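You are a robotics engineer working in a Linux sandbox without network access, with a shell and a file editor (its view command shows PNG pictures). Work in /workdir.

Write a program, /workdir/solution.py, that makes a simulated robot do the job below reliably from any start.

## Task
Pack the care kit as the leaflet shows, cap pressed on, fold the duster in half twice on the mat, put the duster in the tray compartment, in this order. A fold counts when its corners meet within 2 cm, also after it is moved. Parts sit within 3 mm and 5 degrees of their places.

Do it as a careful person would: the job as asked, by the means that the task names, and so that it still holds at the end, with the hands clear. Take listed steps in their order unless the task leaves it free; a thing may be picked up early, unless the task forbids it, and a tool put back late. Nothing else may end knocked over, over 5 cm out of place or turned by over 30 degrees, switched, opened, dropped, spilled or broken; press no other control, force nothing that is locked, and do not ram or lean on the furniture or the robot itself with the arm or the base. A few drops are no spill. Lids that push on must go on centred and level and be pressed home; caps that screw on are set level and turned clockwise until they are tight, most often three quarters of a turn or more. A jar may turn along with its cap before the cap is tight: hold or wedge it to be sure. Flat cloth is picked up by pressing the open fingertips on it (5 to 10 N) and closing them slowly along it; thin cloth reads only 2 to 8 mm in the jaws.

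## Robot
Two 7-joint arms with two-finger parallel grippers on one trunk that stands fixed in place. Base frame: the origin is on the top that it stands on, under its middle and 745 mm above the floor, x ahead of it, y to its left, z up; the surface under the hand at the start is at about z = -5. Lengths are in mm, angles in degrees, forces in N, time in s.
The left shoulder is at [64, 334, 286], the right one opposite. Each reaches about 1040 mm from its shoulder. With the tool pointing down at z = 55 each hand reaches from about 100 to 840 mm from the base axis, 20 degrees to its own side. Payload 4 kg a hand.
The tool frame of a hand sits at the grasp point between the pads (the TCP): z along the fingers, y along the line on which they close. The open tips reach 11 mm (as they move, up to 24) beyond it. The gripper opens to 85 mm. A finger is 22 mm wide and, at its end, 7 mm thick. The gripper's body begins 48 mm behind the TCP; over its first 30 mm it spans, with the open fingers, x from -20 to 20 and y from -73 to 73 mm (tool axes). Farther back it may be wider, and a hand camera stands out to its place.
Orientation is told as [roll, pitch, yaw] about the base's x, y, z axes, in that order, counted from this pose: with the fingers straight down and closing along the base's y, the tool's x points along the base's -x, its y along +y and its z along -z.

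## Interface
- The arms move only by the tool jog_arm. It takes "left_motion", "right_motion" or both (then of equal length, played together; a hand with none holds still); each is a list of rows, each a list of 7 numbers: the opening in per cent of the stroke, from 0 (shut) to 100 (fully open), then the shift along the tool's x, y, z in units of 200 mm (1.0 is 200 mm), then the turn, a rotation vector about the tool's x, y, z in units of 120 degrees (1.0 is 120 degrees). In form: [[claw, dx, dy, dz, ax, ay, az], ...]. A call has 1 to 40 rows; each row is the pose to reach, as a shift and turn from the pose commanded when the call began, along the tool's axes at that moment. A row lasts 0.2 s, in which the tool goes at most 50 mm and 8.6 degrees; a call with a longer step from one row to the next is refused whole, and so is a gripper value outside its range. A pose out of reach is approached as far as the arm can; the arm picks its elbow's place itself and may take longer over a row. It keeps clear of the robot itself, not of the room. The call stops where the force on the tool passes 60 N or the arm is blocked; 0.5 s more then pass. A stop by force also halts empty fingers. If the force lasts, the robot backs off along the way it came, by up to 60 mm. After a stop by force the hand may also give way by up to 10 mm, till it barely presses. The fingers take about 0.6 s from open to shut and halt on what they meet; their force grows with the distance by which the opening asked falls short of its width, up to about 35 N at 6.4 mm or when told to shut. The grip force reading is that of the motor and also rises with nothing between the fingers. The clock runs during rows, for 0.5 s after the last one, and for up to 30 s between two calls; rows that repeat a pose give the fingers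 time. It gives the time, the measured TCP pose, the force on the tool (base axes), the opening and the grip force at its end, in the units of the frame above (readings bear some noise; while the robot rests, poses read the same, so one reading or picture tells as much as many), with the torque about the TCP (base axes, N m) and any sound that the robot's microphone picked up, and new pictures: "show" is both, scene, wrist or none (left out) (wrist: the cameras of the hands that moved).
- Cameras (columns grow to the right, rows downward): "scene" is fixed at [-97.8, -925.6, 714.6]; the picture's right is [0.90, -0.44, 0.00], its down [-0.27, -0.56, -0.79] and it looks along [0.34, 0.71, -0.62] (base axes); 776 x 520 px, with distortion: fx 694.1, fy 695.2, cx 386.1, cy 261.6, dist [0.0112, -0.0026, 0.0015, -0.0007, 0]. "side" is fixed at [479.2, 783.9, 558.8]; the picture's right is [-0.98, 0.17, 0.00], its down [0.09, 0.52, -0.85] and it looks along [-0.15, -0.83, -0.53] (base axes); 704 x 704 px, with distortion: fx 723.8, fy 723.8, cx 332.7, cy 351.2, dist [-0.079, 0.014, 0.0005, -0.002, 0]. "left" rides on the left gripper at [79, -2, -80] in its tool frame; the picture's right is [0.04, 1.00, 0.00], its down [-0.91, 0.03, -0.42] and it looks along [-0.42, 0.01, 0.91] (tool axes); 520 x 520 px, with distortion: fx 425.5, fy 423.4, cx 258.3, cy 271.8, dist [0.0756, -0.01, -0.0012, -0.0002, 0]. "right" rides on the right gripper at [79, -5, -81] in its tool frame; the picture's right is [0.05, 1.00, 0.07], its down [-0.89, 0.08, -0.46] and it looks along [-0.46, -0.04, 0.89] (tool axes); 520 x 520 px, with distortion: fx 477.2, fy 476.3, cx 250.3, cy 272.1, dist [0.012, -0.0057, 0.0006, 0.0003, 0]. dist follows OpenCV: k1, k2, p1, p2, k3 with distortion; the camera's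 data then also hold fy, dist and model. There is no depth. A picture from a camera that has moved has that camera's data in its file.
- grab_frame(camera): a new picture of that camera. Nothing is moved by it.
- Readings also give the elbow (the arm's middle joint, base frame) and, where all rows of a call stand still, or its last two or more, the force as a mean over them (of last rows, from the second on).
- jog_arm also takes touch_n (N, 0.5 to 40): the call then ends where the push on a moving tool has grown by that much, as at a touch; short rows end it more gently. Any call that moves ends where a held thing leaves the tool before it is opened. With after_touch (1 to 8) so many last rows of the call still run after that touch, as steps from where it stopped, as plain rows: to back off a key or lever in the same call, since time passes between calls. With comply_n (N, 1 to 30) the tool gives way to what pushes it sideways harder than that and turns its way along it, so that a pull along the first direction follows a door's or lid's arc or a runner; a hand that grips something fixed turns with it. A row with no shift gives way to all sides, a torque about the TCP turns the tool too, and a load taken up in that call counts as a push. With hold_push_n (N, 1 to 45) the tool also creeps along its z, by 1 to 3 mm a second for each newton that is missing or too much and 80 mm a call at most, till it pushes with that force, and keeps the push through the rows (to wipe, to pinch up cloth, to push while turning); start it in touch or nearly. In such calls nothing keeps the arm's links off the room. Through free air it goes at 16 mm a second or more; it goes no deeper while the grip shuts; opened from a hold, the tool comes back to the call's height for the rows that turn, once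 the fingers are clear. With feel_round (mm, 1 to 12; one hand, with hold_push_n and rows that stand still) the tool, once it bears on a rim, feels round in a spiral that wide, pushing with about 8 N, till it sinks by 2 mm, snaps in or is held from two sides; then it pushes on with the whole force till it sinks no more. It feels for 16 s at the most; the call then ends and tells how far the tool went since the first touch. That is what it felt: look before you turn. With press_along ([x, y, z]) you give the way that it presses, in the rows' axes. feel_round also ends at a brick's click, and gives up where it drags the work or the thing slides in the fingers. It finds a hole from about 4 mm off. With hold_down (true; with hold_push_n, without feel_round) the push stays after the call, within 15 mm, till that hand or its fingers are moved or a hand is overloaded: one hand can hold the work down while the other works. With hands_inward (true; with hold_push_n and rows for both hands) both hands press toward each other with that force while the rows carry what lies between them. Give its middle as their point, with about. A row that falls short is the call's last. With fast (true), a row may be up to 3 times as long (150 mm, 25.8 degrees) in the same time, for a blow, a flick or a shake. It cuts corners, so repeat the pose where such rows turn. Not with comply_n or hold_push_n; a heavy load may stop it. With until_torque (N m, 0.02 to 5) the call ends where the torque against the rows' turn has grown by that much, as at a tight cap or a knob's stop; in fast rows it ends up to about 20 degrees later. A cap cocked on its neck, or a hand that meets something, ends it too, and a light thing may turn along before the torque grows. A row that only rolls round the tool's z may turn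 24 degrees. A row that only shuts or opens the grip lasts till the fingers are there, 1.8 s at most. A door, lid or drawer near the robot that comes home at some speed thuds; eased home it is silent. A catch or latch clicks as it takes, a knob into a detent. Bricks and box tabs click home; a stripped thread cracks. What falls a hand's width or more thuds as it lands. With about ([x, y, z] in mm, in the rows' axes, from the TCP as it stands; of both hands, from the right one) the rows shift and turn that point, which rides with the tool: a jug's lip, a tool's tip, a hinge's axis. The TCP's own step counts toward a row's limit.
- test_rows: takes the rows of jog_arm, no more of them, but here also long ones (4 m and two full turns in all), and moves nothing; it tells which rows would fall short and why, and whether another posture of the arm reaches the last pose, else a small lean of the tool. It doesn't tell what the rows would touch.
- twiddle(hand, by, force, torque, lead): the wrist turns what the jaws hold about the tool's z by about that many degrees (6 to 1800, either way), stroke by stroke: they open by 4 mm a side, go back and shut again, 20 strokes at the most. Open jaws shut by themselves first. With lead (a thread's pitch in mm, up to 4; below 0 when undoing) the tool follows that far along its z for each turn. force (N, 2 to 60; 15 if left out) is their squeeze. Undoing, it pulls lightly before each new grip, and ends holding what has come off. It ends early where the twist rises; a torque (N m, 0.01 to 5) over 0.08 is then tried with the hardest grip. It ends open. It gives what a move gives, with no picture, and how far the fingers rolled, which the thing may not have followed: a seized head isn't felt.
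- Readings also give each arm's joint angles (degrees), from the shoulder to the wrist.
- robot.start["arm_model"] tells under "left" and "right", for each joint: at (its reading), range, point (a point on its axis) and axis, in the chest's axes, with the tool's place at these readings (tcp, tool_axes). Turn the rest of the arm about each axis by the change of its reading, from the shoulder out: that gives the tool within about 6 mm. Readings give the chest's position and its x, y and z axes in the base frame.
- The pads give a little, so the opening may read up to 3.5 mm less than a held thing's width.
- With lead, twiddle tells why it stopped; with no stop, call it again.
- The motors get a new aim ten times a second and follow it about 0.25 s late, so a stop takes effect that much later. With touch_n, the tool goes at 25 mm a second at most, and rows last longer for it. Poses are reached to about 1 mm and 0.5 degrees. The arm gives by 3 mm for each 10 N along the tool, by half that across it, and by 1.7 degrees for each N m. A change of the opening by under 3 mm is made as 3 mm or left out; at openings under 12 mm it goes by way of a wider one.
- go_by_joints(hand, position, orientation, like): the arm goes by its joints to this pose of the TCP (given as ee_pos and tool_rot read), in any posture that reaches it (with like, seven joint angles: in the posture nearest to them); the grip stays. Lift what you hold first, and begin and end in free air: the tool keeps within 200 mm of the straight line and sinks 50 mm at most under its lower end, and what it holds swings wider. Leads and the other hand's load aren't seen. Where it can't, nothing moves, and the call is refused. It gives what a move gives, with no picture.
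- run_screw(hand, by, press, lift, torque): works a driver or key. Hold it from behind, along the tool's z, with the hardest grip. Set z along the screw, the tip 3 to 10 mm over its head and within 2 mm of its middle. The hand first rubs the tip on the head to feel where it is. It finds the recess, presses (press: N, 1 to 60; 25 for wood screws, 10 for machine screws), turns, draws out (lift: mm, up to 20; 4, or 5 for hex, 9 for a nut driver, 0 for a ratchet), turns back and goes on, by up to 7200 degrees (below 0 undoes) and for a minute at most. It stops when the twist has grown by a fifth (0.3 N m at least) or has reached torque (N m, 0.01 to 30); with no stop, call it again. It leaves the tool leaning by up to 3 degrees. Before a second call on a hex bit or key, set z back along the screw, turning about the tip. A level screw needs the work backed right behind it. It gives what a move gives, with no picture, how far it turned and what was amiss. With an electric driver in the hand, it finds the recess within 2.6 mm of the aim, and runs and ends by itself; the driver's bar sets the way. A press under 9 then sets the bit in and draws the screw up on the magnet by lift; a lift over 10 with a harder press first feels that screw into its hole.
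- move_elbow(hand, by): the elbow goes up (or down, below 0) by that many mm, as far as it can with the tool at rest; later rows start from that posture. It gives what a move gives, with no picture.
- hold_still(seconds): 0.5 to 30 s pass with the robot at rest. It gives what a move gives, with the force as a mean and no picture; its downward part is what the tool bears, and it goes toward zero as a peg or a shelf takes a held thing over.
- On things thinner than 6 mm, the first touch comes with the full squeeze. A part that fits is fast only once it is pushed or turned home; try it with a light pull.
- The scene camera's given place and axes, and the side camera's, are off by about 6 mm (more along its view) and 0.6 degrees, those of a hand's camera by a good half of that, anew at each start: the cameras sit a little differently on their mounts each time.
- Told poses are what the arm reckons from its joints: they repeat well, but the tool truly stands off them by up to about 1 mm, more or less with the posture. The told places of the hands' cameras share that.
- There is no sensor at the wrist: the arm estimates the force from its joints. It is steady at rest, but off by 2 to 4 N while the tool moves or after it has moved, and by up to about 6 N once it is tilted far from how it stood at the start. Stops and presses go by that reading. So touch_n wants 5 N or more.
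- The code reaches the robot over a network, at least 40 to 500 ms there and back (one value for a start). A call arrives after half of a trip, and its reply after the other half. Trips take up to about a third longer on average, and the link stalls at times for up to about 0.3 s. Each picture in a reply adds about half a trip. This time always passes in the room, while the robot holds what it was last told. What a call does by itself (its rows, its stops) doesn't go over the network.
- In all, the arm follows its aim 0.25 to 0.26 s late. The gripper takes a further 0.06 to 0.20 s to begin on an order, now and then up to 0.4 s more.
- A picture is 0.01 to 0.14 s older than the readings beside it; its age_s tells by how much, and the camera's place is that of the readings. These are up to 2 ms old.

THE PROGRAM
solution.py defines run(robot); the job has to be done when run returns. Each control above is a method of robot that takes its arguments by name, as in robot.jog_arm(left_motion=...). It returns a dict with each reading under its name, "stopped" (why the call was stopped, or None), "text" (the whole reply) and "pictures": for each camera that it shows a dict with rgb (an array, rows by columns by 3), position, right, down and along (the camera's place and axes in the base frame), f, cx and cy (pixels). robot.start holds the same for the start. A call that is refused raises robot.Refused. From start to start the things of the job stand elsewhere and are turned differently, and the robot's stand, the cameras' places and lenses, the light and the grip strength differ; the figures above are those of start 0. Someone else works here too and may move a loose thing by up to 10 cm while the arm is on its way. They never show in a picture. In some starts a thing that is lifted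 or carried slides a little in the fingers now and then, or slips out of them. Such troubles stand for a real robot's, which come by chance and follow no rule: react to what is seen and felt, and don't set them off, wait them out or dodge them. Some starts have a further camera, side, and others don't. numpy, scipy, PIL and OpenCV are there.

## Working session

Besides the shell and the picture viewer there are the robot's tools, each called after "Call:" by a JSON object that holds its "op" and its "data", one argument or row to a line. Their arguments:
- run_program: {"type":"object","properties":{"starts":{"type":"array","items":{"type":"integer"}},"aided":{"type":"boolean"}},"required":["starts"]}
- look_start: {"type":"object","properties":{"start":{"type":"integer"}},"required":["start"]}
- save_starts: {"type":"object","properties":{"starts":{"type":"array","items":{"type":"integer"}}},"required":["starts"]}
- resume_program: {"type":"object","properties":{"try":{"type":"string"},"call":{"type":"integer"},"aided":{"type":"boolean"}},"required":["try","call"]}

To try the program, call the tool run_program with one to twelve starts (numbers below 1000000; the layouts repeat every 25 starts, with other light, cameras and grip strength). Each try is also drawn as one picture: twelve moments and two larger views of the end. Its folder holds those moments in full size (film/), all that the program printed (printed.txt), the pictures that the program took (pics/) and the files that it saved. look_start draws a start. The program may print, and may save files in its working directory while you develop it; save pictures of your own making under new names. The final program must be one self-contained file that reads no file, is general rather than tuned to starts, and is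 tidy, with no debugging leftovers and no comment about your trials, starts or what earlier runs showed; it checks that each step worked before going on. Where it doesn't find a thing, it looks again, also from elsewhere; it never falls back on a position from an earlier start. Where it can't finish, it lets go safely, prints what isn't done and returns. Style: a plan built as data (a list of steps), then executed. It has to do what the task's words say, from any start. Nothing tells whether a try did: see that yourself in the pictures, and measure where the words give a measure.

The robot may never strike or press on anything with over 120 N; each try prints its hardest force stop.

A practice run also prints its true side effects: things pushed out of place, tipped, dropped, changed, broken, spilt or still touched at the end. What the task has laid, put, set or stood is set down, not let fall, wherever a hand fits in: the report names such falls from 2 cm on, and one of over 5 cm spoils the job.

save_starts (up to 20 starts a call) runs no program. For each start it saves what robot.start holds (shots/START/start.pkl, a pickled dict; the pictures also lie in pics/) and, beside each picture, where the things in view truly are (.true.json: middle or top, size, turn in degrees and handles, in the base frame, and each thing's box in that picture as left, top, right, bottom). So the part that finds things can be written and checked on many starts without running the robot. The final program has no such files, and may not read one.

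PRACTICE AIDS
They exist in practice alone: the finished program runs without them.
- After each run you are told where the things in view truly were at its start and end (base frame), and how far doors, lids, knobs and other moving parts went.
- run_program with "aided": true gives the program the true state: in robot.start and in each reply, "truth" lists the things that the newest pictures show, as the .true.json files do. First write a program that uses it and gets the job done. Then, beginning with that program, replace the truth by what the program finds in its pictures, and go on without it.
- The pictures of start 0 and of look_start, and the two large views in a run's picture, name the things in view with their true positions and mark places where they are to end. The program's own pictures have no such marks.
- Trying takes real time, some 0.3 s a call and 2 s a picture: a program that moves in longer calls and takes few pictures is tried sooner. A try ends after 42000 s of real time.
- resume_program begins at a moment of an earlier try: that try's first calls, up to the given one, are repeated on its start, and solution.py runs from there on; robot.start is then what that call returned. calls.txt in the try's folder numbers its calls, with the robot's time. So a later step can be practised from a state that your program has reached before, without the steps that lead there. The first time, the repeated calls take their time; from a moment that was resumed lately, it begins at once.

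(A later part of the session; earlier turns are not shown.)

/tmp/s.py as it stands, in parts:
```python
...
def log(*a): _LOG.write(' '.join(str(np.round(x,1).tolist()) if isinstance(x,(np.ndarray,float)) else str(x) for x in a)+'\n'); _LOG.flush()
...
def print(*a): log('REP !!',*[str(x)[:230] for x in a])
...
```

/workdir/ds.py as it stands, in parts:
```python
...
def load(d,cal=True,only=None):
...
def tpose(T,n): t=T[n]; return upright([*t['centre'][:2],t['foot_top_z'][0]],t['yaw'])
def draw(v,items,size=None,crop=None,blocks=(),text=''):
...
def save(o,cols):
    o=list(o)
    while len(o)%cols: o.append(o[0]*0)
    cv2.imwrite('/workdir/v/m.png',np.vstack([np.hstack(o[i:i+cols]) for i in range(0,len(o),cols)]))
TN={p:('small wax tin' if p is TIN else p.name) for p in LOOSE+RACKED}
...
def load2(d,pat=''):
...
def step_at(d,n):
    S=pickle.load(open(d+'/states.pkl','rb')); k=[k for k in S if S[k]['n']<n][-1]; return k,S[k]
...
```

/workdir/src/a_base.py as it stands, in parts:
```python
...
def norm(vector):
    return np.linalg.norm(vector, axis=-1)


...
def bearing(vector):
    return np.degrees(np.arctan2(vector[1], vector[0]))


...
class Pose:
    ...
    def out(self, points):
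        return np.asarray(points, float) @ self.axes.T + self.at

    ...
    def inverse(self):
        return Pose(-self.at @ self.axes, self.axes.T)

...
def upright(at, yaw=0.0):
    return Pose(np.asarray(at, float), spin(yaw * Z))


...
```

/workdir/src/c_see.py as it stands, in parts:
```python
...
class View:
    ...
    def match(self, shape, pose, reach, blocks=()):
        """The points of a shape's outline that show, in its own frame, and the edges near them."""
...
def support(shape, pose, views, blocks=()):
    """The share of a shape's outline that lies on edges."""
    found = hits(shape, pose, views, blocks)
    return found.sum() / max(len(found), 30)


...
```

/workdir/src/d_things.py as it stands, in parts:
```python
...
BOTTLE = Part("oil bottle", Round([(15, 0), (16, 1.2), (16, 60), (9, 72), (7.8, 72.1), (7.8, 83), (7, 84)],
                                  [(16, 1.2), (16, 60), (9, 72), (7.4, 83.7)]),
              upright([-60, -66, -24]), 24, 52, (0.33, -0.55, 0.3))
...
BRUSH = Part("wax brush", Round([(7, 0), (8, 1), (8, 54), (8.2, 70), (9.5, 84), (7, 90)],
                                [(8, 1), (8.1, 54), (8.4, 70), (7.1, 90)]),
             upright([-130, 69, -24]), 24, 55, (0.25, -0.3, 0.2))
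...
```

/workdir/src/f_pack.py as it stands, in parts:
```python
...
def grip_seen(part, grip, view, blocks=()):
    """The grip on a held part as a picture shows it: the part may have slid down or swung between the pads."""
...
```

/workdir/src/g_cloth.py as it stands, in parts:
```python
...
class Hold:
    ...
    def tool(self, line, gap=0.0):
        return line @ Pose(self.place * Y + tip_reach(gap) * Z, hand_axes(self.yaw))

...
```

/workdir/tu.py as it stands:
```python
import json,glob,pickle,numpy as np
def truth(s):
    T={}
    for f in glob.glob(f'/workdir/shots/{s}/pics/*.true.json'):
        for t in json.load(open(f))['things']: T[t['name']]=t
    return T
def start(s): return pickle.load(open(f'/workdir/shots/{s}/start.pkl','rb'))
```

```bash
cd /workdir && awk '/STEP pack the oil/{p=1} p' runs/065_start31/log.txt | grep -E '^(TR|REP)' | head -22 | cut -c1-150; echo; awk '/STEP pack the bottle cap/{p=1} p' runs/065_start40/log.txt | grep -m1 -B16 -A3 'REP !!' | cut -c1-135
```

```text
REP STEP pack the oil bottle #153
TR plan_transfer oil bottle 5.5 pitch -5 (0.5s)
TR judge ['advance', 'approach'] oil bottle [0.62] [-0.5, -0.1, -0.0] tilt 0 0 (0.0s)
TR grip_seen oil bottle [4.7, 0.1, -6.6] [0.0, 2.3, -0.0] 89.0 [-3.3, 5.0, -6.8] tilt 3 0 (0.3s)
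TR grip_seen oil bottle [-0.3, -0.1, -1.1] [0.0, 0.4, -0.0] 73.0 [-2.7, 5.2, -7.3] tilt 0 3 (0.2s)
TR judge ['pack', 'proud_by'] oil bottle [0.11, 0.11, 0.09] [22.4, -23.3, 12.8] tilt 1 90 (0.2s)
REP !! pack the oil bottle: the oil bottle is not in its seat
TR judge ['search', 'sightings'] oil bottle [0.43, 0.31, 0.22] [14.9, -16.5, -0.4] tilt 90 90 (1.4s)
TR judge ['search', 'confirm'] oil bottle [0.48, 0.48, 0.45] [14.9, -16.5, -1.2] tilt 91 90 (0.5s)
TR judge ['confirm', 'sightings'] oil bottle [0.53, 0.48, 0.48] [-0.2, 0.2, -0.4] tilt 90 90 (1.4s)
TR plan_transfer oil bottle None (0.1s)
TR plan_transfer oil bottle None (0.1s)
TR plan_transfer oil bottle None (0.1s)
TR plan_transfer oil bottle None (0.3s)
TR plan_transfer oil bottle None (0.3s)
TR judge ['search', 'sightings'] oil bottle [0.43, 0.35, 0.25] [14.4, -17.1, -0.4] tilt 90 90 (1.3s)
TR judge ['search', 'confirm'] oil bottle [0.48, 0.48, 0.46] [14.2, -17.1, -1.2] tilt 91 90 (0.5s)
TR judge ['confirm', 'sightings'] oil bottle [0.53, 0.48, 0.48] [-0.8, -0.4, -0.4] tilt 90 90 (1.5s)
TR plan_transfer oil bottle None (0.1s)
TR plan_transfer oil bottle None (0.1s)
TR plan_transfer oil bottle None (0.1s)
TR plan_transfer oil bottle None (0.3s)

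#258 PIC right pack/advance/approach
TR judge ['advance', 'approach'] bottle cap [0.74] [0.1, -0.2, -0.4] tilt 0 0 (0.0s)
#259 t449.9 jog r  [86.2, -417.7, 63.9] [0.1, -39.9, 89.7] F [1.0, -1.6, -0.6] gap 37.2 0.0 q [-86, 39, -1, 137, -4, 44, -1] 
#260 t450.9 jog r  [86.4, -418.4, 63.9] [-0.3, -40.4, 89.9] F [-0.1, 0.6, -1.8] gap 37.2 0.0 q [-86, 39, -1, 136, -4, 45, -1] 
#261 t451.9 jog r  [86.3, -418.2, 62.9] [0.0, -39.9, 90.2] F [-0.2, 0.0, -0.7] gap 37.2 0.1 q [-86, 39, -1, 137, -4, 44, -1] 
#262 t453.0 jog r  [86.6, -418.6, 64.0] [0.0, -39.9, 90.2] F [0.5, 0.3, -1.1] gap 37.2 0.0 q [-86, 39, -1, 137, -4, 45, -1] 
#263 t455.4 jog r {'touch_n': 9} [85.9, -418.3, 20.8] [0.1, -40.0, 90.2] F [0.5, 1.1, -0.6] gap 37.2 0.1 q [-86, 47, -1, 136, -4, 36, 0
#264 t458.2 jog r  [85.9, -418.3, 21.0] [0.1, -40.0, 90.2] F [0.4, 1.0, -0.3] gap 22.8 34.0 q [-86, 47, -1, 136, -4, 36, 0] 
#265 t459.7 jog r  [85.8, -419.1, 27.9] [0.1, -39.9, 90.2] F [0.8, 0.7, -2.7] gap 22.8 34.9 q [-86, 46, -1, 136, -4, 38, 0] 
#266 t461.1 jog r  [85.6, -418.8, 66.1] [0.1, -40.0, 90.2] F [-0.2, 0.9, -1.7] gap 22.8 34.6 q [-85, 38, 0, 137, -4, 45, -1] 
#267 PIC right pack/advance/pick/look_at_load
TR grip_seen bottle cap [-0.6, -0.2, -0.3] [-0.0, 1.4, -0.0] 70.0 [0.7, -1.1, -0.3] tilt 1 0 (0.3s)
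#268 t463.7 jog r  [85.5, -419.3, 106.8] [0.0, -39.9, 90.2] F [-0.9, 1.2, -1.9] gap 22.8 34.9 q [-85, 30, 0, 136, -4, 54, -1] 
#269 t467.0 jog r  [143.9, -440.3, 109.8] [-0.3, -40.2, 119.0] F [-1.5, -0.2, 0.0] gap 0.0 28.7 q [-65, 33, -10, 126, 2, 61, -7] ['stop
#270 t468.6 jog r  [144.1, -440.4, 109.6] [-0.3, -40.3, 118.9] F [-1.4, -0.2, -0.3] gap 7.9 0.1 q [-65, 33, -10, 126, 1, 61, -7] ['hear
#271 t469.9 jog r  [143.9, -440.1, 150.1] [-0.3, -40.1, 118.9] F [-0.1, 0.7, -1.6] gap 7.9 0.0 q [-66, 27, -10, 125, 0, 68, -6] 
REP !! pack the bottle cap: the right arm was stopped: stopped in row 14 (right hand): the held thing left the tool; the commanded pose
#272 t470.7 jog l  [200.9, 278.9, 450.7] [0.2, 0.2, 159.8] F [-0.5, 0.7, -0.6] gap 85.2 0.0 q [18, -22, 0, 96, 0, 105, 2] 
#272 t470.7 jog r  [143.9, -440.2, 149.8] [-0.3, -40.3, 118.9] F [0.1, 0.3, -1.5] gap 7.9 0.1 q [-66, 27, -10, 125, 0, 68, -6] 
#273 t471.5 jog r  [143.8, -440.1, 149.8] [-0.3, -40.3, 118.9] F [0.0, 0.3, -1.7] gap 7.9 0.1 q [-66, 27, -10, 125, 0, 68, -6] 
```

```bash
cd /workdir && awk '/STEP pack the oil/{p=1} p' runs/065_start31/log.txt > /tmp/l.txt; grep -m1 -B19 'REP !!' /tmp/l.txt | head -11 | cut -c1-125; grep -E '^(TR|REP)' /tmp/l.txt | grep -v "None\|'search', " | cut -c1-125 | sed -n '8,16p;30,33p'; python3 - <<'E'
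import pickle,cv2,numpy as np
D=[d for d in pickle.load(open('runs/065_start31/data.pkl','rb')) if d['n']>153]
L=[d for d in D if 'look_at_load' in d['tag']][:2]+[d for d in D if 'proud' in d['tag']][:1]+D[-1:]
print([d['n'] for d in L]); cv2.imwrite('v/m.png',np.hstack([cv2.resize(cv2.imdecode(d['pic']['rgb'],1)[...,::-1],(400,400)) for d in L]))
o=None
for d in D:
    t=[t for t in d['truth'] or [] if t['name']=='oil bottle']
    if t and (o is None or np.abs(np.subtract(t[0]['centre'],o)).max()>4): o=t[0]['centre']; print(d['n'],o,t[0]['tilt'],end='; ')
E
```

```text
#169 t289.5 jog r  [302.5, -446.8, 106.9] [-0.1, -7.3, 116.8] F [-1.9, -0.3, -1.0] gap 30.9 39.9 q [-35, 20, -6, 130, -4, 37,
#170 t290.4 jog r  [301.7, -447.7, 106.5] [-0.1, -7.3, 116.8] F [-2.4, -0.6, -0.8] gap 30.9 40.0 q [-35, 20, -6, 130, -4, 37,
#171 PIC right pack/advance/insert/hover/look_at_load
TR grip_seen oil bottle [-0.3, -0.1, -1.1] [0.0, 0.4, -0.0] 73.0 [-2.7, 5.2, -7.3] tilt 0 3 (0.2s)
#172 t291.9 jog r  [301.8, -447.6, 92.6] [0.0, -7.7, 117.1] F [-1.4, 0.5, -2.0] gap 30.9 40.3 q [-35, 22, -6, 130, -4, 35, -3
#173 t292.8 jog r  [302.0, -447.7, 92.8] [0.0, -7.7, 117.1] F [-1.4, 0.5, -2.1] gap 30.9 39.7 q [-35, 22, -6, 130, -4, 35, -3
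#174 t293.8 jog r  [302.9, -447.9, 92.1] [0.0, -7.7, 117.1] F [-1.6, -0.2, -2.3] gap 30.9 40.4 q [-35, 22, -6, 130, -4, 35, -
#175 t294.7 jog r  [302.0, -447.5, 92.2] [0.0, -7.7, 116.6] F [-1.1, 0.3, -2.2] gap 30.9 40.1 q [-35, 22, -6, 130, -4, 34, -3
#176 t297.6 jog r {'touch_n': 6} [302.2, -447.7, 79.5] [0.0, -7.7, 116.6] F [-2.4, 0.4, -0.2] gap 30.9 40.1 q [-35, 24, -5, 1
#177 t299.1 jog r  [302.2, -447.7, 79.4] [0.0, -7.7, 116.6] F [-2.4, 0.2, -0.2] gap 39.1 0.0 q [-35, 24, -5, 131, -4, 32, -30
#178 t300.9 jog r  [302.2, -447.6, 161.9] [0.0, -7.6, 116.6] F [-1.5, 1.2, -0.1] gap 39.1 0.1 q [-35, 12, -5, 125, -4, 50, -3
TR judge ['confirm', 'sightings'] oil bottle [0.53, 0.48, 0.48] [-0.2, 0.2, -0.4] tilt 90 90 (1.4s)
TR judge ['confirm', 'sightings'] oil bottle [0.53, 0.48, 0.48] [-0.8, -0.4, -0.4] tilt 90 90 (1.5s)
TR judge ['confirm', 'sightings'] oil bottle [0.51, 0.44, 0.44] [-0.1, 0.3, -0.5] tilt 90 90 (1.5s)
TR judge ['confirm', 'sightings'] oil bottle [0.61, 0.58, 0.44] [-0.6, 0.2, -0.5] tilt 90 90 (1.5s)
TR plan_transfer oil bottle 47.4 pitch -125 (0.4s)
TR judge ['advance', 'approach'] oil bottle [0.69] [-0.5, 0.7, 0.0] tilt 89 90 (0.0s)
TR grip_seen oil bottle [0.3, -0.1, 2.8] [0.1, 8.1, -0.0] 99.0 [-1.6, 2.8, -5.6] tilt 97 90 (0.3s)
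TR judge ['confirm', 'sightings'] oil bottle [0.64, 0.47, 0.47] [-0.6, -0.2, -0.3] tilt 90 90 (0.7s)
TR plan_transfer oil bottle 0.0 pitch -90 (0.5s)
TR judge ['advance', 'approach'] oil bottle [0.63] [0.2, 0.2, -0.2] tilt 90 90 (0.0s)
TR grip_seen oil bottle [4.7, 0.2, 2.2] [0.0, 0.9, 0.0] 83.0 [-0.8, 2.2, -5.1] tilt 91 90 (0.3s)
TR judge ['confirm', 'sightings'] oil bottle [0.61, 0.43, 0.43] [-0.1, -0.6, -0.4] tilt 90 90 (0.8s)
TR plan_transfer oil bottle 0.0 pitch -90 (0.5s)
[163, 171, 182, 1157]
157 [256.0, -679.0, 35.0] 0; 163 [256.0, -679.0, 81.0] 0; 171 [301.0, -446.0, 93.0] 3; 182 [277.0, -418.0, 39.0] 90; 269 [266.0, -424.0, 39.0] 90; 294 [266.0, -424.0, 84.0] 90; 305 [266.0, -679.0, 9.0] 90; 328 [265.0, -679.0, 54.0] 90; 337 [267.0, -675.0, 9.0] 90; 362 [267.0, -675.0, 55.0] 90; 372 [268.0, -676.0, 9.0] 90; 394 [267.0, -676.0, 54.0] 90; 403 [267.0, -676.0, 9.0] 90; 425 [267.0, -676.0, 54.0] 90; 434 [267.0, -675.0, 9.0] 90; 459 [268.0, -676.0, 54.0] 90; 468 [268.0, -676.0, 9.0] 90; 490 [267.0, -676.0, 54.0] 90; 499 [268.0, -676.0, 9.0] 90; 524 [268.0, -676.0, 54.0] 90; 533 [267.0, -676.0, 9.0] 90; 558 [267.0, -676.0, 54.0] 90; 568 [267.0, -676.0, 9.0] 90; 593 [267.0, -676.0, 55.0] 90; 602 [267.0, -676.0, 9.0] 90; 624 [267.0, -675.0, 54.0] 90; 633 [268.0, -676.0, 9.0] 90; 658 [267.0, -677.0, 54.0] 90; 667 [268.0, -676.0, 9.0] 90; 692 [267.0, -676.0, 54.0] 90; 701 [267.0, -676.0, 9.0] 90; 726 [267.0, -676.0, 54.0] 90; 735 [268.0, -676.0, 9.0] 90; 760 [268.0, -677.0, 55.0] 90; 770 [267.0, -676.0, 9.0] 90; 795 [266.0, -676.0, 54.0] 90; 804 [267.0, -675.0, 9.0] 90; 829 [266.0, -675.0, 55.0] 90; 838 [268.0, -676.0, 9.0] 90; 860 [268.0, -676.0, 54.0] 90; 869 [267.0, -676.0, 9.0] 90; 894 [267.0, -676.0, 54.0] 90; 903 [268.0, -676.0, 9.0] 90; 925 [268.0, -675.0, 54.0] 90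; 934 [268.0, -675.0, 9.0] 90; 958 [268.0, -675.0, 54.0] 90; 968 [267.0, -677.0, 9.0] 90; 990 [268.0, -676.0, 52.0] 88; 999 [268.0, -675.0, 9.0] 90; 1024 [267.0, -676.0, 54.0] 90; 1033 [267.0, -675.0, 9.0] 90; 1058 [267.0, -676.0, 51.0] 90; 1067 [267.0, -676.0, 9.0] 90; 1089 [267.0, -676.0, 55.0] 90; 1098 [267.0, -676.0, 9.0] 90; 1123 [267.0, -677.0, 54.0] 90; 1132 [267.0, -677.0, 9.0] 90; 1157 [267.0, -677.0, 55.0] 90; 
```

View /workdir/v/m.png

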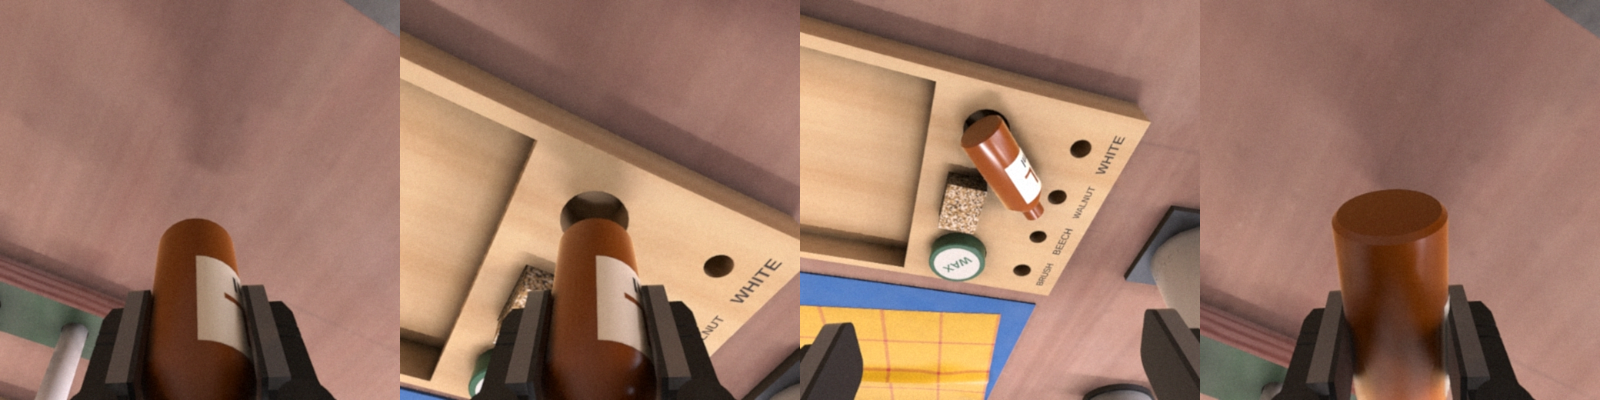

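```bash
cd /workdir && python3 - <<'E'
import glob,re,numpy as np,collections
R=collections.defaultdict(list)
for f in glob.glob('runs/054_*/log.txt')+glob.glob('runs/065_*/log.txt')+glob.glob('runs/05[58]_*/log.txt'):
    for l in open(f):
        m=re.match(r'TR grip_seen (.*?) (\[.*?\]) (\[.*?\]) (\S+) (\[.*?\]) tilt (\d+) (\d+)',l)
        if m and int(m[7])<45:
            d,e=np.array(eval(m[2])),np.array(eval(m[5])); R[m[1].split()[-1]].append(np.linalg.norm(e))
            if np.linalg.norm(d)>2.5 or np.linalg.norm(e)>2.8: print(f[5:-8].replace('_start',':'),m[1].split()[-1],m[2],'sup',m[4],'err',m[5],m[6],m[7])
for k,v in R.items(): print(k,len(v),np.quantile(v,[.5,.9,1]).round(1))
E
sed -n '/^def support/,/^def seek/p;/^def hits/,/^def /p;/^def fit/,/^def /p' src/c_see.py | awk '!s[$0]++ || $0==""' | head -90; cat ds.py
```

```text
054:35 brush [3.3, -0.2, -1.1] sup 77.0 err [-5.7, 0.4, -2.9] 5 0
054:35 brush [-0.3, 0.3, 0.2] sup 88.0 err [-3.5, -5.6, -2.6] 1 4
054:27 tin [-0.3, 0.3, -6.3] sup 85.0 err [-0.6, -0.1, 0.2] 0 1
054:39 brush [-0.4, -0.1, 7.5] sup 80.0 err [-0.2, -0.9, 1.0] 1 1
054:43 brush [0.1, 0.6, 8.2] sup 75.0 err [1.9, -0.6, -0.2] 0 2
054:34 bottle [3.3, -0.0, -1.2] sup 56.0 err [-0.6, -0.2, -0.8] 4 0
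065:37 brush [-0.1, 0.2, 3.9] sup 85.0 err [-0.8, -0.1, 0.1] 0 0
065:28 brush [0.5, 0.4, 1.5] sup 88.0 err [0.5, -0.5, 3.0] 0 0
065:31 bottle [4.7, 0.1, -6.6] sup 89.0 err [-3.3, 5.0, -6.8] 3 0
065:31 bottle [-0.3, -0.1, -1.1] sup 73.0 err [-2.7, 5.2, -7.3] 0 3
065:33 tin [0.1, -0.1, -3.1] sup 88.0 err [0.4, -0.7, 0.5] 0 0
065:33 brush [2.3, 0.0, -2.9] sup 91.0 err [-5.3, 0.7, -4.2] 3 0
065:33 brush [0.3, 0.1, 0.6] sup 80.0 err [-2.6, -4.0, -3.5] 0 3
065:30 block [0.5, -0.2, -4.3] sup 95.0 err [0.1, -1.8, -1.1] 1 1
065:30 bottle [1.8, 0.6, -4.6] sup 62.0 err [-3.7, -2.3, -4.7] 3 0
065:30 bottle [-0.1, -0.3, 0.4] sup 50.0 err [-1.3, -4.2, -3.6] 0 3
065:30 brush [2.7, 0.4, 1.3] sup 83.0 err [-5.2, -1.4, -6.2] 3 1
065:30 brush [0.0, 0.4, 0.2] sup 72.0 err [-1.6, -5.2, -5.8] 0 2
065:42 bottle [2.0, 0.2, -2.9] sup 71.0 err [-3.8, -1.7, -2.5] 1 0
065:42 bottle [-0.1, -0.3, 0.0] sup 57.0 err [-1.5, -3.2, -1.9] 0 1
065:42 brush [-0.0, 0.1, 7.9] sup 69.0 err [0.3, -0.2, 2.4] 0 1
065:29 brush [0.4, 0.2, 3.9] sup 75.0 err [-0.5, 0.1, 0.6] 0 0
065:44 cap [-2.7, -0.1, 1.2] sup 56.0 err [2.0, 0.5, 2.3] 0 0
065:44 cap [-0.1, 0.0, -0.5] sup 64.0 err [1.4, 1.7, 2.2] 1 1
065:41 brush [-0.9, 0.5, 7.3] sup 76.0 err [-0.2, -1.0, 0.7] 1 1
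065:40 bottle [3.0, -0.3, -6.2] sup 93.0 err [-3.8, 1.7, -6.4] 2 0
065:40 bottle [-0.1, 0.2, 0.5] sup 91.0 err [-3.0, -2.8, -6.0] 0 2
058:4 brush [-0.6, -0.2, 8.0] sup 84.0 err [-0.1, 0.5, 2.4] 1 1
058:43 brush [-1.6, 0.2, 7.6] sup 82.0 err [1.8, -0.1, 0.6] 2 1
tin 56 [1.  1.7 2.2]
block 37 [1.  1.8 2.5]
bottle 37 [1.2 6.8 9.4]
cap 33 [1.2 1.9 3.1]
stick 97 [1.  1.6 2.2]
brush 40 [1.7 6.4 8.2]
def hits(shape, pose, views, blocks=()):
    """From 0 to 1, how well each point of a shape's outline at this pose lies on an edge in the views."""
    matches = (view.match(shape, pose, 4, blocks) for view in views)
    return np.concatenate([[]] + [weights * np.exp(-(offsets / 1.8) ** 4) for _, _, offsets, weights in matches])


def support(shape, pose, views, blocks=()):
    """The share of a shape's outline that lies on edges."""
    found = hits(shape, pose, views, blocks)
    return found.sum() / max(len(found), 30)


def tone_miss(tone, points, views):
    """How far what the views show at the points is from a tone; 1 is a clear miss.

    A tone is the share of red less that of blue, the log of the brightness against the picture's, and the speckle.
    """
    tones = []
    for view in views:
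        if view.sees(points).mean() > 0.7:
            *colour, speckle = np.median(sample(view.grain, view.project(points)), 0) + 3
            tones.append(((colour[0] - colour[2]) / sum(colour), np.log(np.mean(colour) / np.median(view.soft[::8, ::8])),
                          speckle / np.mean(colour)))
    return norm((np.median(tones, 0) - tone) / (0.2, 1.0, 0.5)) if tones else 1.5


def fit(shape, pose, views, give, blocks=(), reaches=(10, 6, 4, 3), pivot=None, camera_give=(0,) * 6):
    """Move a shape until its outline lies on the edges in the views.


    The gives tell how far it, and the camera on the hand, may shift along and turn about their axes.
    It turns about its middle, or else about the pivot.
    pivot = upright(shape.height / 2 * Z if pivot is None else pivot)
    scale = np.r_[give, camera_give].astype(float)
    if not views:
        return pose
    loose, arm = scale > 0, views[0].arm
    camera_error, amounts = arm.camera_error, np.zeros(loose.sum())


    def placed(amounts):
        change = np.zeros(12)
        change[loose] = amounts * scale[loose]
        arm.camera_error = camera_error @ Pose(change[6:9], spin(change[9:]))
        return pose @ pivot @ Pose(change[:3], spin(change[3:6])) @ pivot.inverse()


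    def misses(amounts, targets):
        now = placed(amounts)
        return np.concatenate([[]] + [(view.project(now.out(points)) * across).sum(1) - marks
                                      for view, points, across, marks in targets])


    for reach in reaches:
        now, targets, sureness = placed(amounts), [], []
        for view in views:
            points, across, offsets, weights = view.match(shape, now, reach, blocks)
            targets.append((view, points, across, (view.project(now.out(points)) * across).sum(1) + offsets))
            sureness = np.r_[sureness, weights]
        first = misses(amounts, targets)
        slopes = np.array([(misses(amounts + step, targets) - first) / 0.01 for step in 0.01 * np.eye(len(amounts))])
        change = 0 * amounts
        for tolerance in reach * np.array([1, 0.5, 0.3, 0.2, 0.2, 0.2]):
            weighted = slopes * sureness ** 2 / (1 + ((first + change @ slopes) / tolerance) ** 2)
            change = -np.linalg.solve(weighted @ slopes.T + np.eye(len(amounts)), weighted @ first + amounts)
        amounts = amounts + change
    return placed(amounts)




def best_fit(shape, guesses, views, give, blocks=(), reaches=(6, 4, 3)):
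    """Fit each guess; gives the poses with their support, best first."""
    poses = [fit(shape, guess, views, give, blocks, reaches) for guess in guesses]
    return sorted(((pose, support(shape, pose, views, blocks)) for pose in poses), key=lambda each: -each[1])


def edge_map(views, grid, rough):
    """The edges that the views show on a level grid: sureness and twice their direction, as complex numbers."""
    total, count = 0, 0.3
        pixels = view.project(grid)
        seen = cv2.erode(sample(view.free, pixels), np.ones((3, 3)))
        image = sample(view.grain if rough else view.soft, pixels)
        slopes = cv2.Sobel(image, -1, 0, 1, scale=0.125) - 1j * cv2.Sobel(image, -1, 1, 0, scale=0.125)
        edges = (slopes ** 2).sum(-1) + 1e-6
        total = total + seen * edges / abs(edges) * sharpness(abs(edges) ** 0.5 / 2, image[..., :3].mean(-1))
        count = count + seen
    return total / count


import sys,pickle,glob,time; sys.path.insert(0,'/workdir')
for f in sorted(glob.glob('/workdir/src/[a-z]_*.py')): exec(compile(open(f).read(),f,'exec'))
np.set_printoptions(precision=2,suppress=True,linewidth=170)
class FA:
    def __init__(s): s.camera_error=upright(np.zeros(3)); s.name='right'
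RUNS=sorted(glob.glob('/workdir/runs/032_*'),key=lambda d:int(d.split('start')[1]))
def load(d,cal=True,only=None):
    a=FA(); o=[]; T={}
    if cal: a.camera_error=Pose(*pickle.load(open(d+'/cal.pkl','rb'))['cam'])
    for e in pickle.load(open(d+'/data.pkl','rb')):
        T={**T,**{t['name']:t for t in e['truth'] or []}}
        if e['hand']!='right' or (only and not e['tag'].startswith(only)): continue
        r=e['reply']; a.pose=Pose(np.array(r['right_ee_pos']),Rotation.from_euler('xyz',r['right_tool_rot'],degrees=True).as_matrix()@FINGERS_DOWN); a.gap=r['right_finger_gap']
        v=View(a,{**e['pic'],'rgb':cv2.imdecode(e['pic']['rgb'],1)}); v.tag=e['tag']; v.T=T; v.e=e; o.append(v)
    return o
def ttray(T): t=T['wooden tray']; return upright([*t['centre'][:2],t['foot_top_z'][1]],t['yaw']+90)
def tpose(T,n): t=T[n]; return upright([*t['centre'][:2],t['foot_top_z'][0]],t['yaw'])
def draw(v,items,size=None,crop=None,blocks=(),text=''):
    im=v.rgb[...,::-1].copy(); k=1; o=np.zeros(2)
    if crop is not None:
        c=v.project(crop[0]); r=crop[1]*v.focal[0]/norm(v.camera.at-crop[0]); k=size/2/r; o=c-r
    elif size: k=size/520
    size=size or 520
    im=cv2.warpAffine(im,np.array([[k,0,-k*o[0]],[0,k,-k*o[1]]]),(size,size),flags=cv2.INTER_CUBIC); im=np.clip(im*min(2,230/max(1,np.percentile(im,99))),0,255).astype(np.uint8)
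    for j,(shape,pose) in enumerate(items):
        P=shape.outline(pose.into(v.camera.at))[0]; P=pose.out(P); P=P[v.sees(P,blocks)]
        for p in (v.project(P)-o)*k: cv2.circle(im,tuple((p*8).astype(int)),8,[(255,0,255),(0,255,0),(255,255,0),(0,0,255)][j%4],-1,cv2.LINE_AA,3)
    cv2.putText(im,text,(2,12),0,.42,(0,0,255),1); return im
def save(o,cols):
    o=list(o)
    while len(o)%cols: o.append(o[0]*0)
    cv2.imwrite('/workdir/v/m.png',np.vstack([np.hstack(o[i:i+cols]) for i in range(0,len(o),cols)]))
TN={p:('small wax tin' if p is TIN else p.name) for p in LOOSE+RACKED}
from tu import truth
def fbench(d):
    b=Bench.__new__(Bench); b.body=Body.__new__(Body); b.body.left=b.left=FA(); b.body.right=b.right=FA()
    b.left.shoulder=np.array([60,330,286.]); b.right.shoulder=np.array([60,-330,286.])
    b.tray=Pose(*pickle.load(open(d+'/cal.pkl','rb'))['tray']); b.mat=b.rack=b.leaflet=None; b.places={}; b.packed=[]
    return b
def runs(*ns): return [d for n in ns for d in sorted(glob.glob('/workdir/runs/%03d_*'%n),key=lambda d:int(d.split('start')[1]))]
def load2(d,pat=''):
    import re; o=[]; T={}
    for e in pickle.load(open(d+'/data.pkl','rb')):
        T={**T,**{t['name']:t for t in e['truth'] or []}}
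        if not re.search(pat,e['tag']): continue
        a=FA(); h=a.name=e['hand']; a.camera_error=Pose(*e['cam']); r=e['reply']
        a.pose=Pose(np.array(r[h+'_ee_pos']),Rotation.from_euler('xyz',r[h+'_tool_rot'],degrees=True).as_matrix()@FINGERS_DOWN); a.gap=r[h+'_finger_gap']
        v=View(a,{**e['pic'],'rgb':cv2.imdecode(e['pic']['rgb'],1)}); v.tag=e['tag']; v.T=T; v.n=e['n']; v.e=e; o.append(v)
    return o
def step_at(d,n):
    S=pickle.load(open(d+'/states.pkl','rb')); k=[k for k in S if S[k]['n']<n][-1]; return k,S[k]
def sbench(s):
    b=Bench.__new__(Bench); b.body=Body.__new__(Body); b.body.left=b.left=FA(); b.body.right=b.right=FA()
    b.left.shoulder=np.array([60,330,286.]); b.right.shoulder=np.array([60,-330,286.]); N={p.name:p for p in TN}
    for k in('tray','mat','rack','leaflet'): setattr(b,k,s[k] and Pose(*s[k]))
    b.places={N[k]:Pose(*v) for k,v in s['places'].items()}; b.packed=[N[k] for k in s['packed']]; b.last_near={}; return b
```

```bash
cd /workdir && cat > t19.py <<'E'
from ds import *
o=[]
for r,part in (('065_start31',BOTTLE),('065_start40',BOTTLE),('065_start30',BOTTLE),('054_start35',BRUSH),('065_start33',BRUSH),('065_start30',BRUSH)):
    d='runs/'+r; v=[v for v in load2(d,'pick/look_at_load') if part.name in step_at(d,v.n)[0]][0]
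    t=tpose(v.T,TN[part]); g=grip_seen(part,(t@upright(0*Z,bearing(v.tool.axes[:,1])-90-t.yaw)).inverse()@v.tool,v); e=v.tool@g.inverse()
    print(r,support(part.shape,t,[v]),support(part.shape,e,[v]),e.at-t.at,v.arm.camera_error.at)
    o.append(draw(v,[(part.shape,t),(part.shape,e)],440,(t.out(35*Z if part is BOTTLE else 55*Z),32 if part is BOTTLE else 34)))
save(o,3)
E
python3 t19.py; sed -n '/^class View/,/^class Flat/p' src/c_see.py | head -95
```

```text
065_start31 0.4767885925200598 0.8840619292455445 [-2.19  3.1  -6.03] [ 0.47 -2.39  5.59]
065_start40 0.28295551357504056 0.9232689308233879 [-2.58  1.37 -6.55] [-2.27  1.18  5.16]
065_start30 0.2208476724211084 0.5335310763022721 [ 0.2  -0.81  0.37] [-3.12  2.17  0.07]
054_start35 0.462341615626949 0.7916514899777427 [-2.53  0.28 -3.21] [ 3.32  0.7  -5.22]
065_start33 0.5344633030809861 0.9064034857806104 [-2.54  0.37 -3.44] [0.1  1.95 1.99]
065_start30 0.49977958759216856 0.7621039872354104 [ 0.54 -0.26  0.74] [-3.12  2.17  0.07]
class View:
    """A hand camera's picture. It shares the arm's correction of where that camera sits."""

    def __init__(self, arm, picture):
        self.arm, self.tool = arm, arm.pose
        self.rgb = picture["rgb"].astype(np.float32)
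        self.soft = blur(self.rgb, 0.7)
        axes = np.transpose([picture["right"], picture["down"], picture["along"]])
        self.told = Pose(np.array(picture["position"]), Rotation.from_matrix(axes).as_matrix())
        self.focal = np.array([picture["f"], picture.get("fy", picture["f"])])
        self.middle = np.array([picture["cx"], picture["cy"]])
        self.lens = picture.get("dist", np.zeros(5))
        self.free = np.zeros(self.rgb.shape[:2], np.float32)
        self.free[3:-3, 3:-3] = 1
        for low, high in finger_boxes(arm.gap):
            corners = self.tool.out(box_skin(np.subtract(low, 1.2), np.add(high, 1.2), 100))
            cv2.fillConvexPoly(self.free, cv2.convexHull(self.project(corners).astype(np.int32)), 0)

    @property
    def camera(self):
        return self.told @ self.arm.camera_error

    @cached_property
    def grain(self):
        """The picture smoothed, with how speckled it is as a fourth colour."""
        grey = self.rgb.mean(-1)
        speckle = cv2.medianBlur(abs(blur(grey, 0.6) - cv2.medianBlur(grey, 5)), 5)
        return blur(np.dstack([self.rgb, 25 * np.minimum(speckle, 0.03 * grey)]), 1.5)

    def project(self, points):
        local = self.camera.into(points)
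        x, y = (local[..., axis] / np.maximum(local[..., 2], 1) for axis in (0, 1))
        k1, k2, p1, p2, k3 = self.lens
        r2 = np.minimum(x * x + y * y, 1.5)
        gain = 1 + r2 * (k1 + r2 * (k2 + r2 * k3)) + 2 * np.clip(p1 * y + p2 * x, -0.1, 0.1)
        return np.stack([x * gain + p2 * r2, y * gain + p1 * r2], -1) * self.focal + self.middle

    def sees(self, points, blocks=()):
        """Which points are in the picture and hidden neither by the fingers nor by the blocks."""
        seen = sample(self.free, self.project(points)) > 0.99
        if len(blocks) and seen.any():
            rays = points + np.arange(2, 150, 5)[:, None, None] * unit(self.camera.at - points)
            for block in blocks:
                if block.distance(rays[::3, ::6]).min() < 25:
                    seen &= block.distance(rays).min(0) > 0.5
        return seen

    def edges(self, points, tangents, reach, rough=False):
        """Seek the edge across each outline point: the direction sought, the offset and its weight.

        The edge of a rough thing is sought in a wide band, and also where its speckles begin.
        """
        pixels = self.project(points)
        along = unit(self.project(points + 0.5 * tangents) - pixels)
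        across = along[:, ::-1] * [1, -1]
        offsets = np.arange(-reach - 1, reach + 1.1, 0.5)
        band = np.linspace(-1, 1, 15 if rough else 3)
        half_band = 5 * self.focal[0] / norm(points - self.camera.at)[:, None] if rough else 1.5
        patch = sample(self.rgb if rough else self.soft,
                       pixels + offsets[:, None, None] * across + band[:, None, None, None] * half_band * along)
        colours = patch.mean(0)
        brightness = colours.mean(-1)[2:-2]
        if rough:
            colours = np.dstack([colours, 4 * np.minimum(patch.mean(-1).std(0), 0.12 * brightness.mean())])
        slope = norm(colours[4:] + colours[3:-1] - colours[1:-3] - colours[:-4]) / 3
        offsets = offsets[2:-2, None]
        crest = (slope[1:-1] >= slope[2:]) & (slope[1:-1] >= slope[:-2])
        slant = 0 if rough else norm(patch[-1] - patch[0])[2:-2] / 3
        sure = sharpness(np.maximum(slope - 2 * slant, 0), brightness)
        merit = crest * (sure * slope ** 0.3 * np.exp(-(offsets / reach) ** 2))[1:-1]
        best, each = merit.argmax(0) + 1, np.arange(len(points))
        before, peak, after = (slope[best + step, each] for step in (-1, 0, 1))
        between = np.clip(0.25 * (after - before) / np.maximum(2 * peak - before - after, 1e-6), -0.3, 0.3)
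        return across, offsets[best, 0] + between, sure[best, each] * crest[best - 1, each]

    def match(self, shape, pose, reach, blocks=()):
        """The points of a shape's outline that show, in its own frame, and the edges near them."""
        points, tangents = shape.outline(pose.into(self.camera.at))
        seen = self.sees(pose.out(points), blocks)
        if not seen.any():
            return points[:0], np.empty((0, 2)), np.empty(0), np.empty(0)
        return points[seen], *self.edges(pose.out(points[seen]), tangents[seen] @ pose.axes.T, reach, shape.rough)


def hits(shape, pose, views, blocks=()):
    """From 0 to 1, how well each point of a shape's outline at this pose lies on an edge in the views."""
    matches = (view.match(shape, pose, 4, blocks) for view in views)
    return np.concatenate([[]] + [weights * np.exp(-(offsets / 1.8) ** 4) for _, _, offsets, weights in matches])


def support(shape, pose, views, blocks=()):
    """The share of a shape's outline that lies on edges."""
    found = hits(shape, pose, views, blocks)
    return found.sum() / max(len(found), 30)
```

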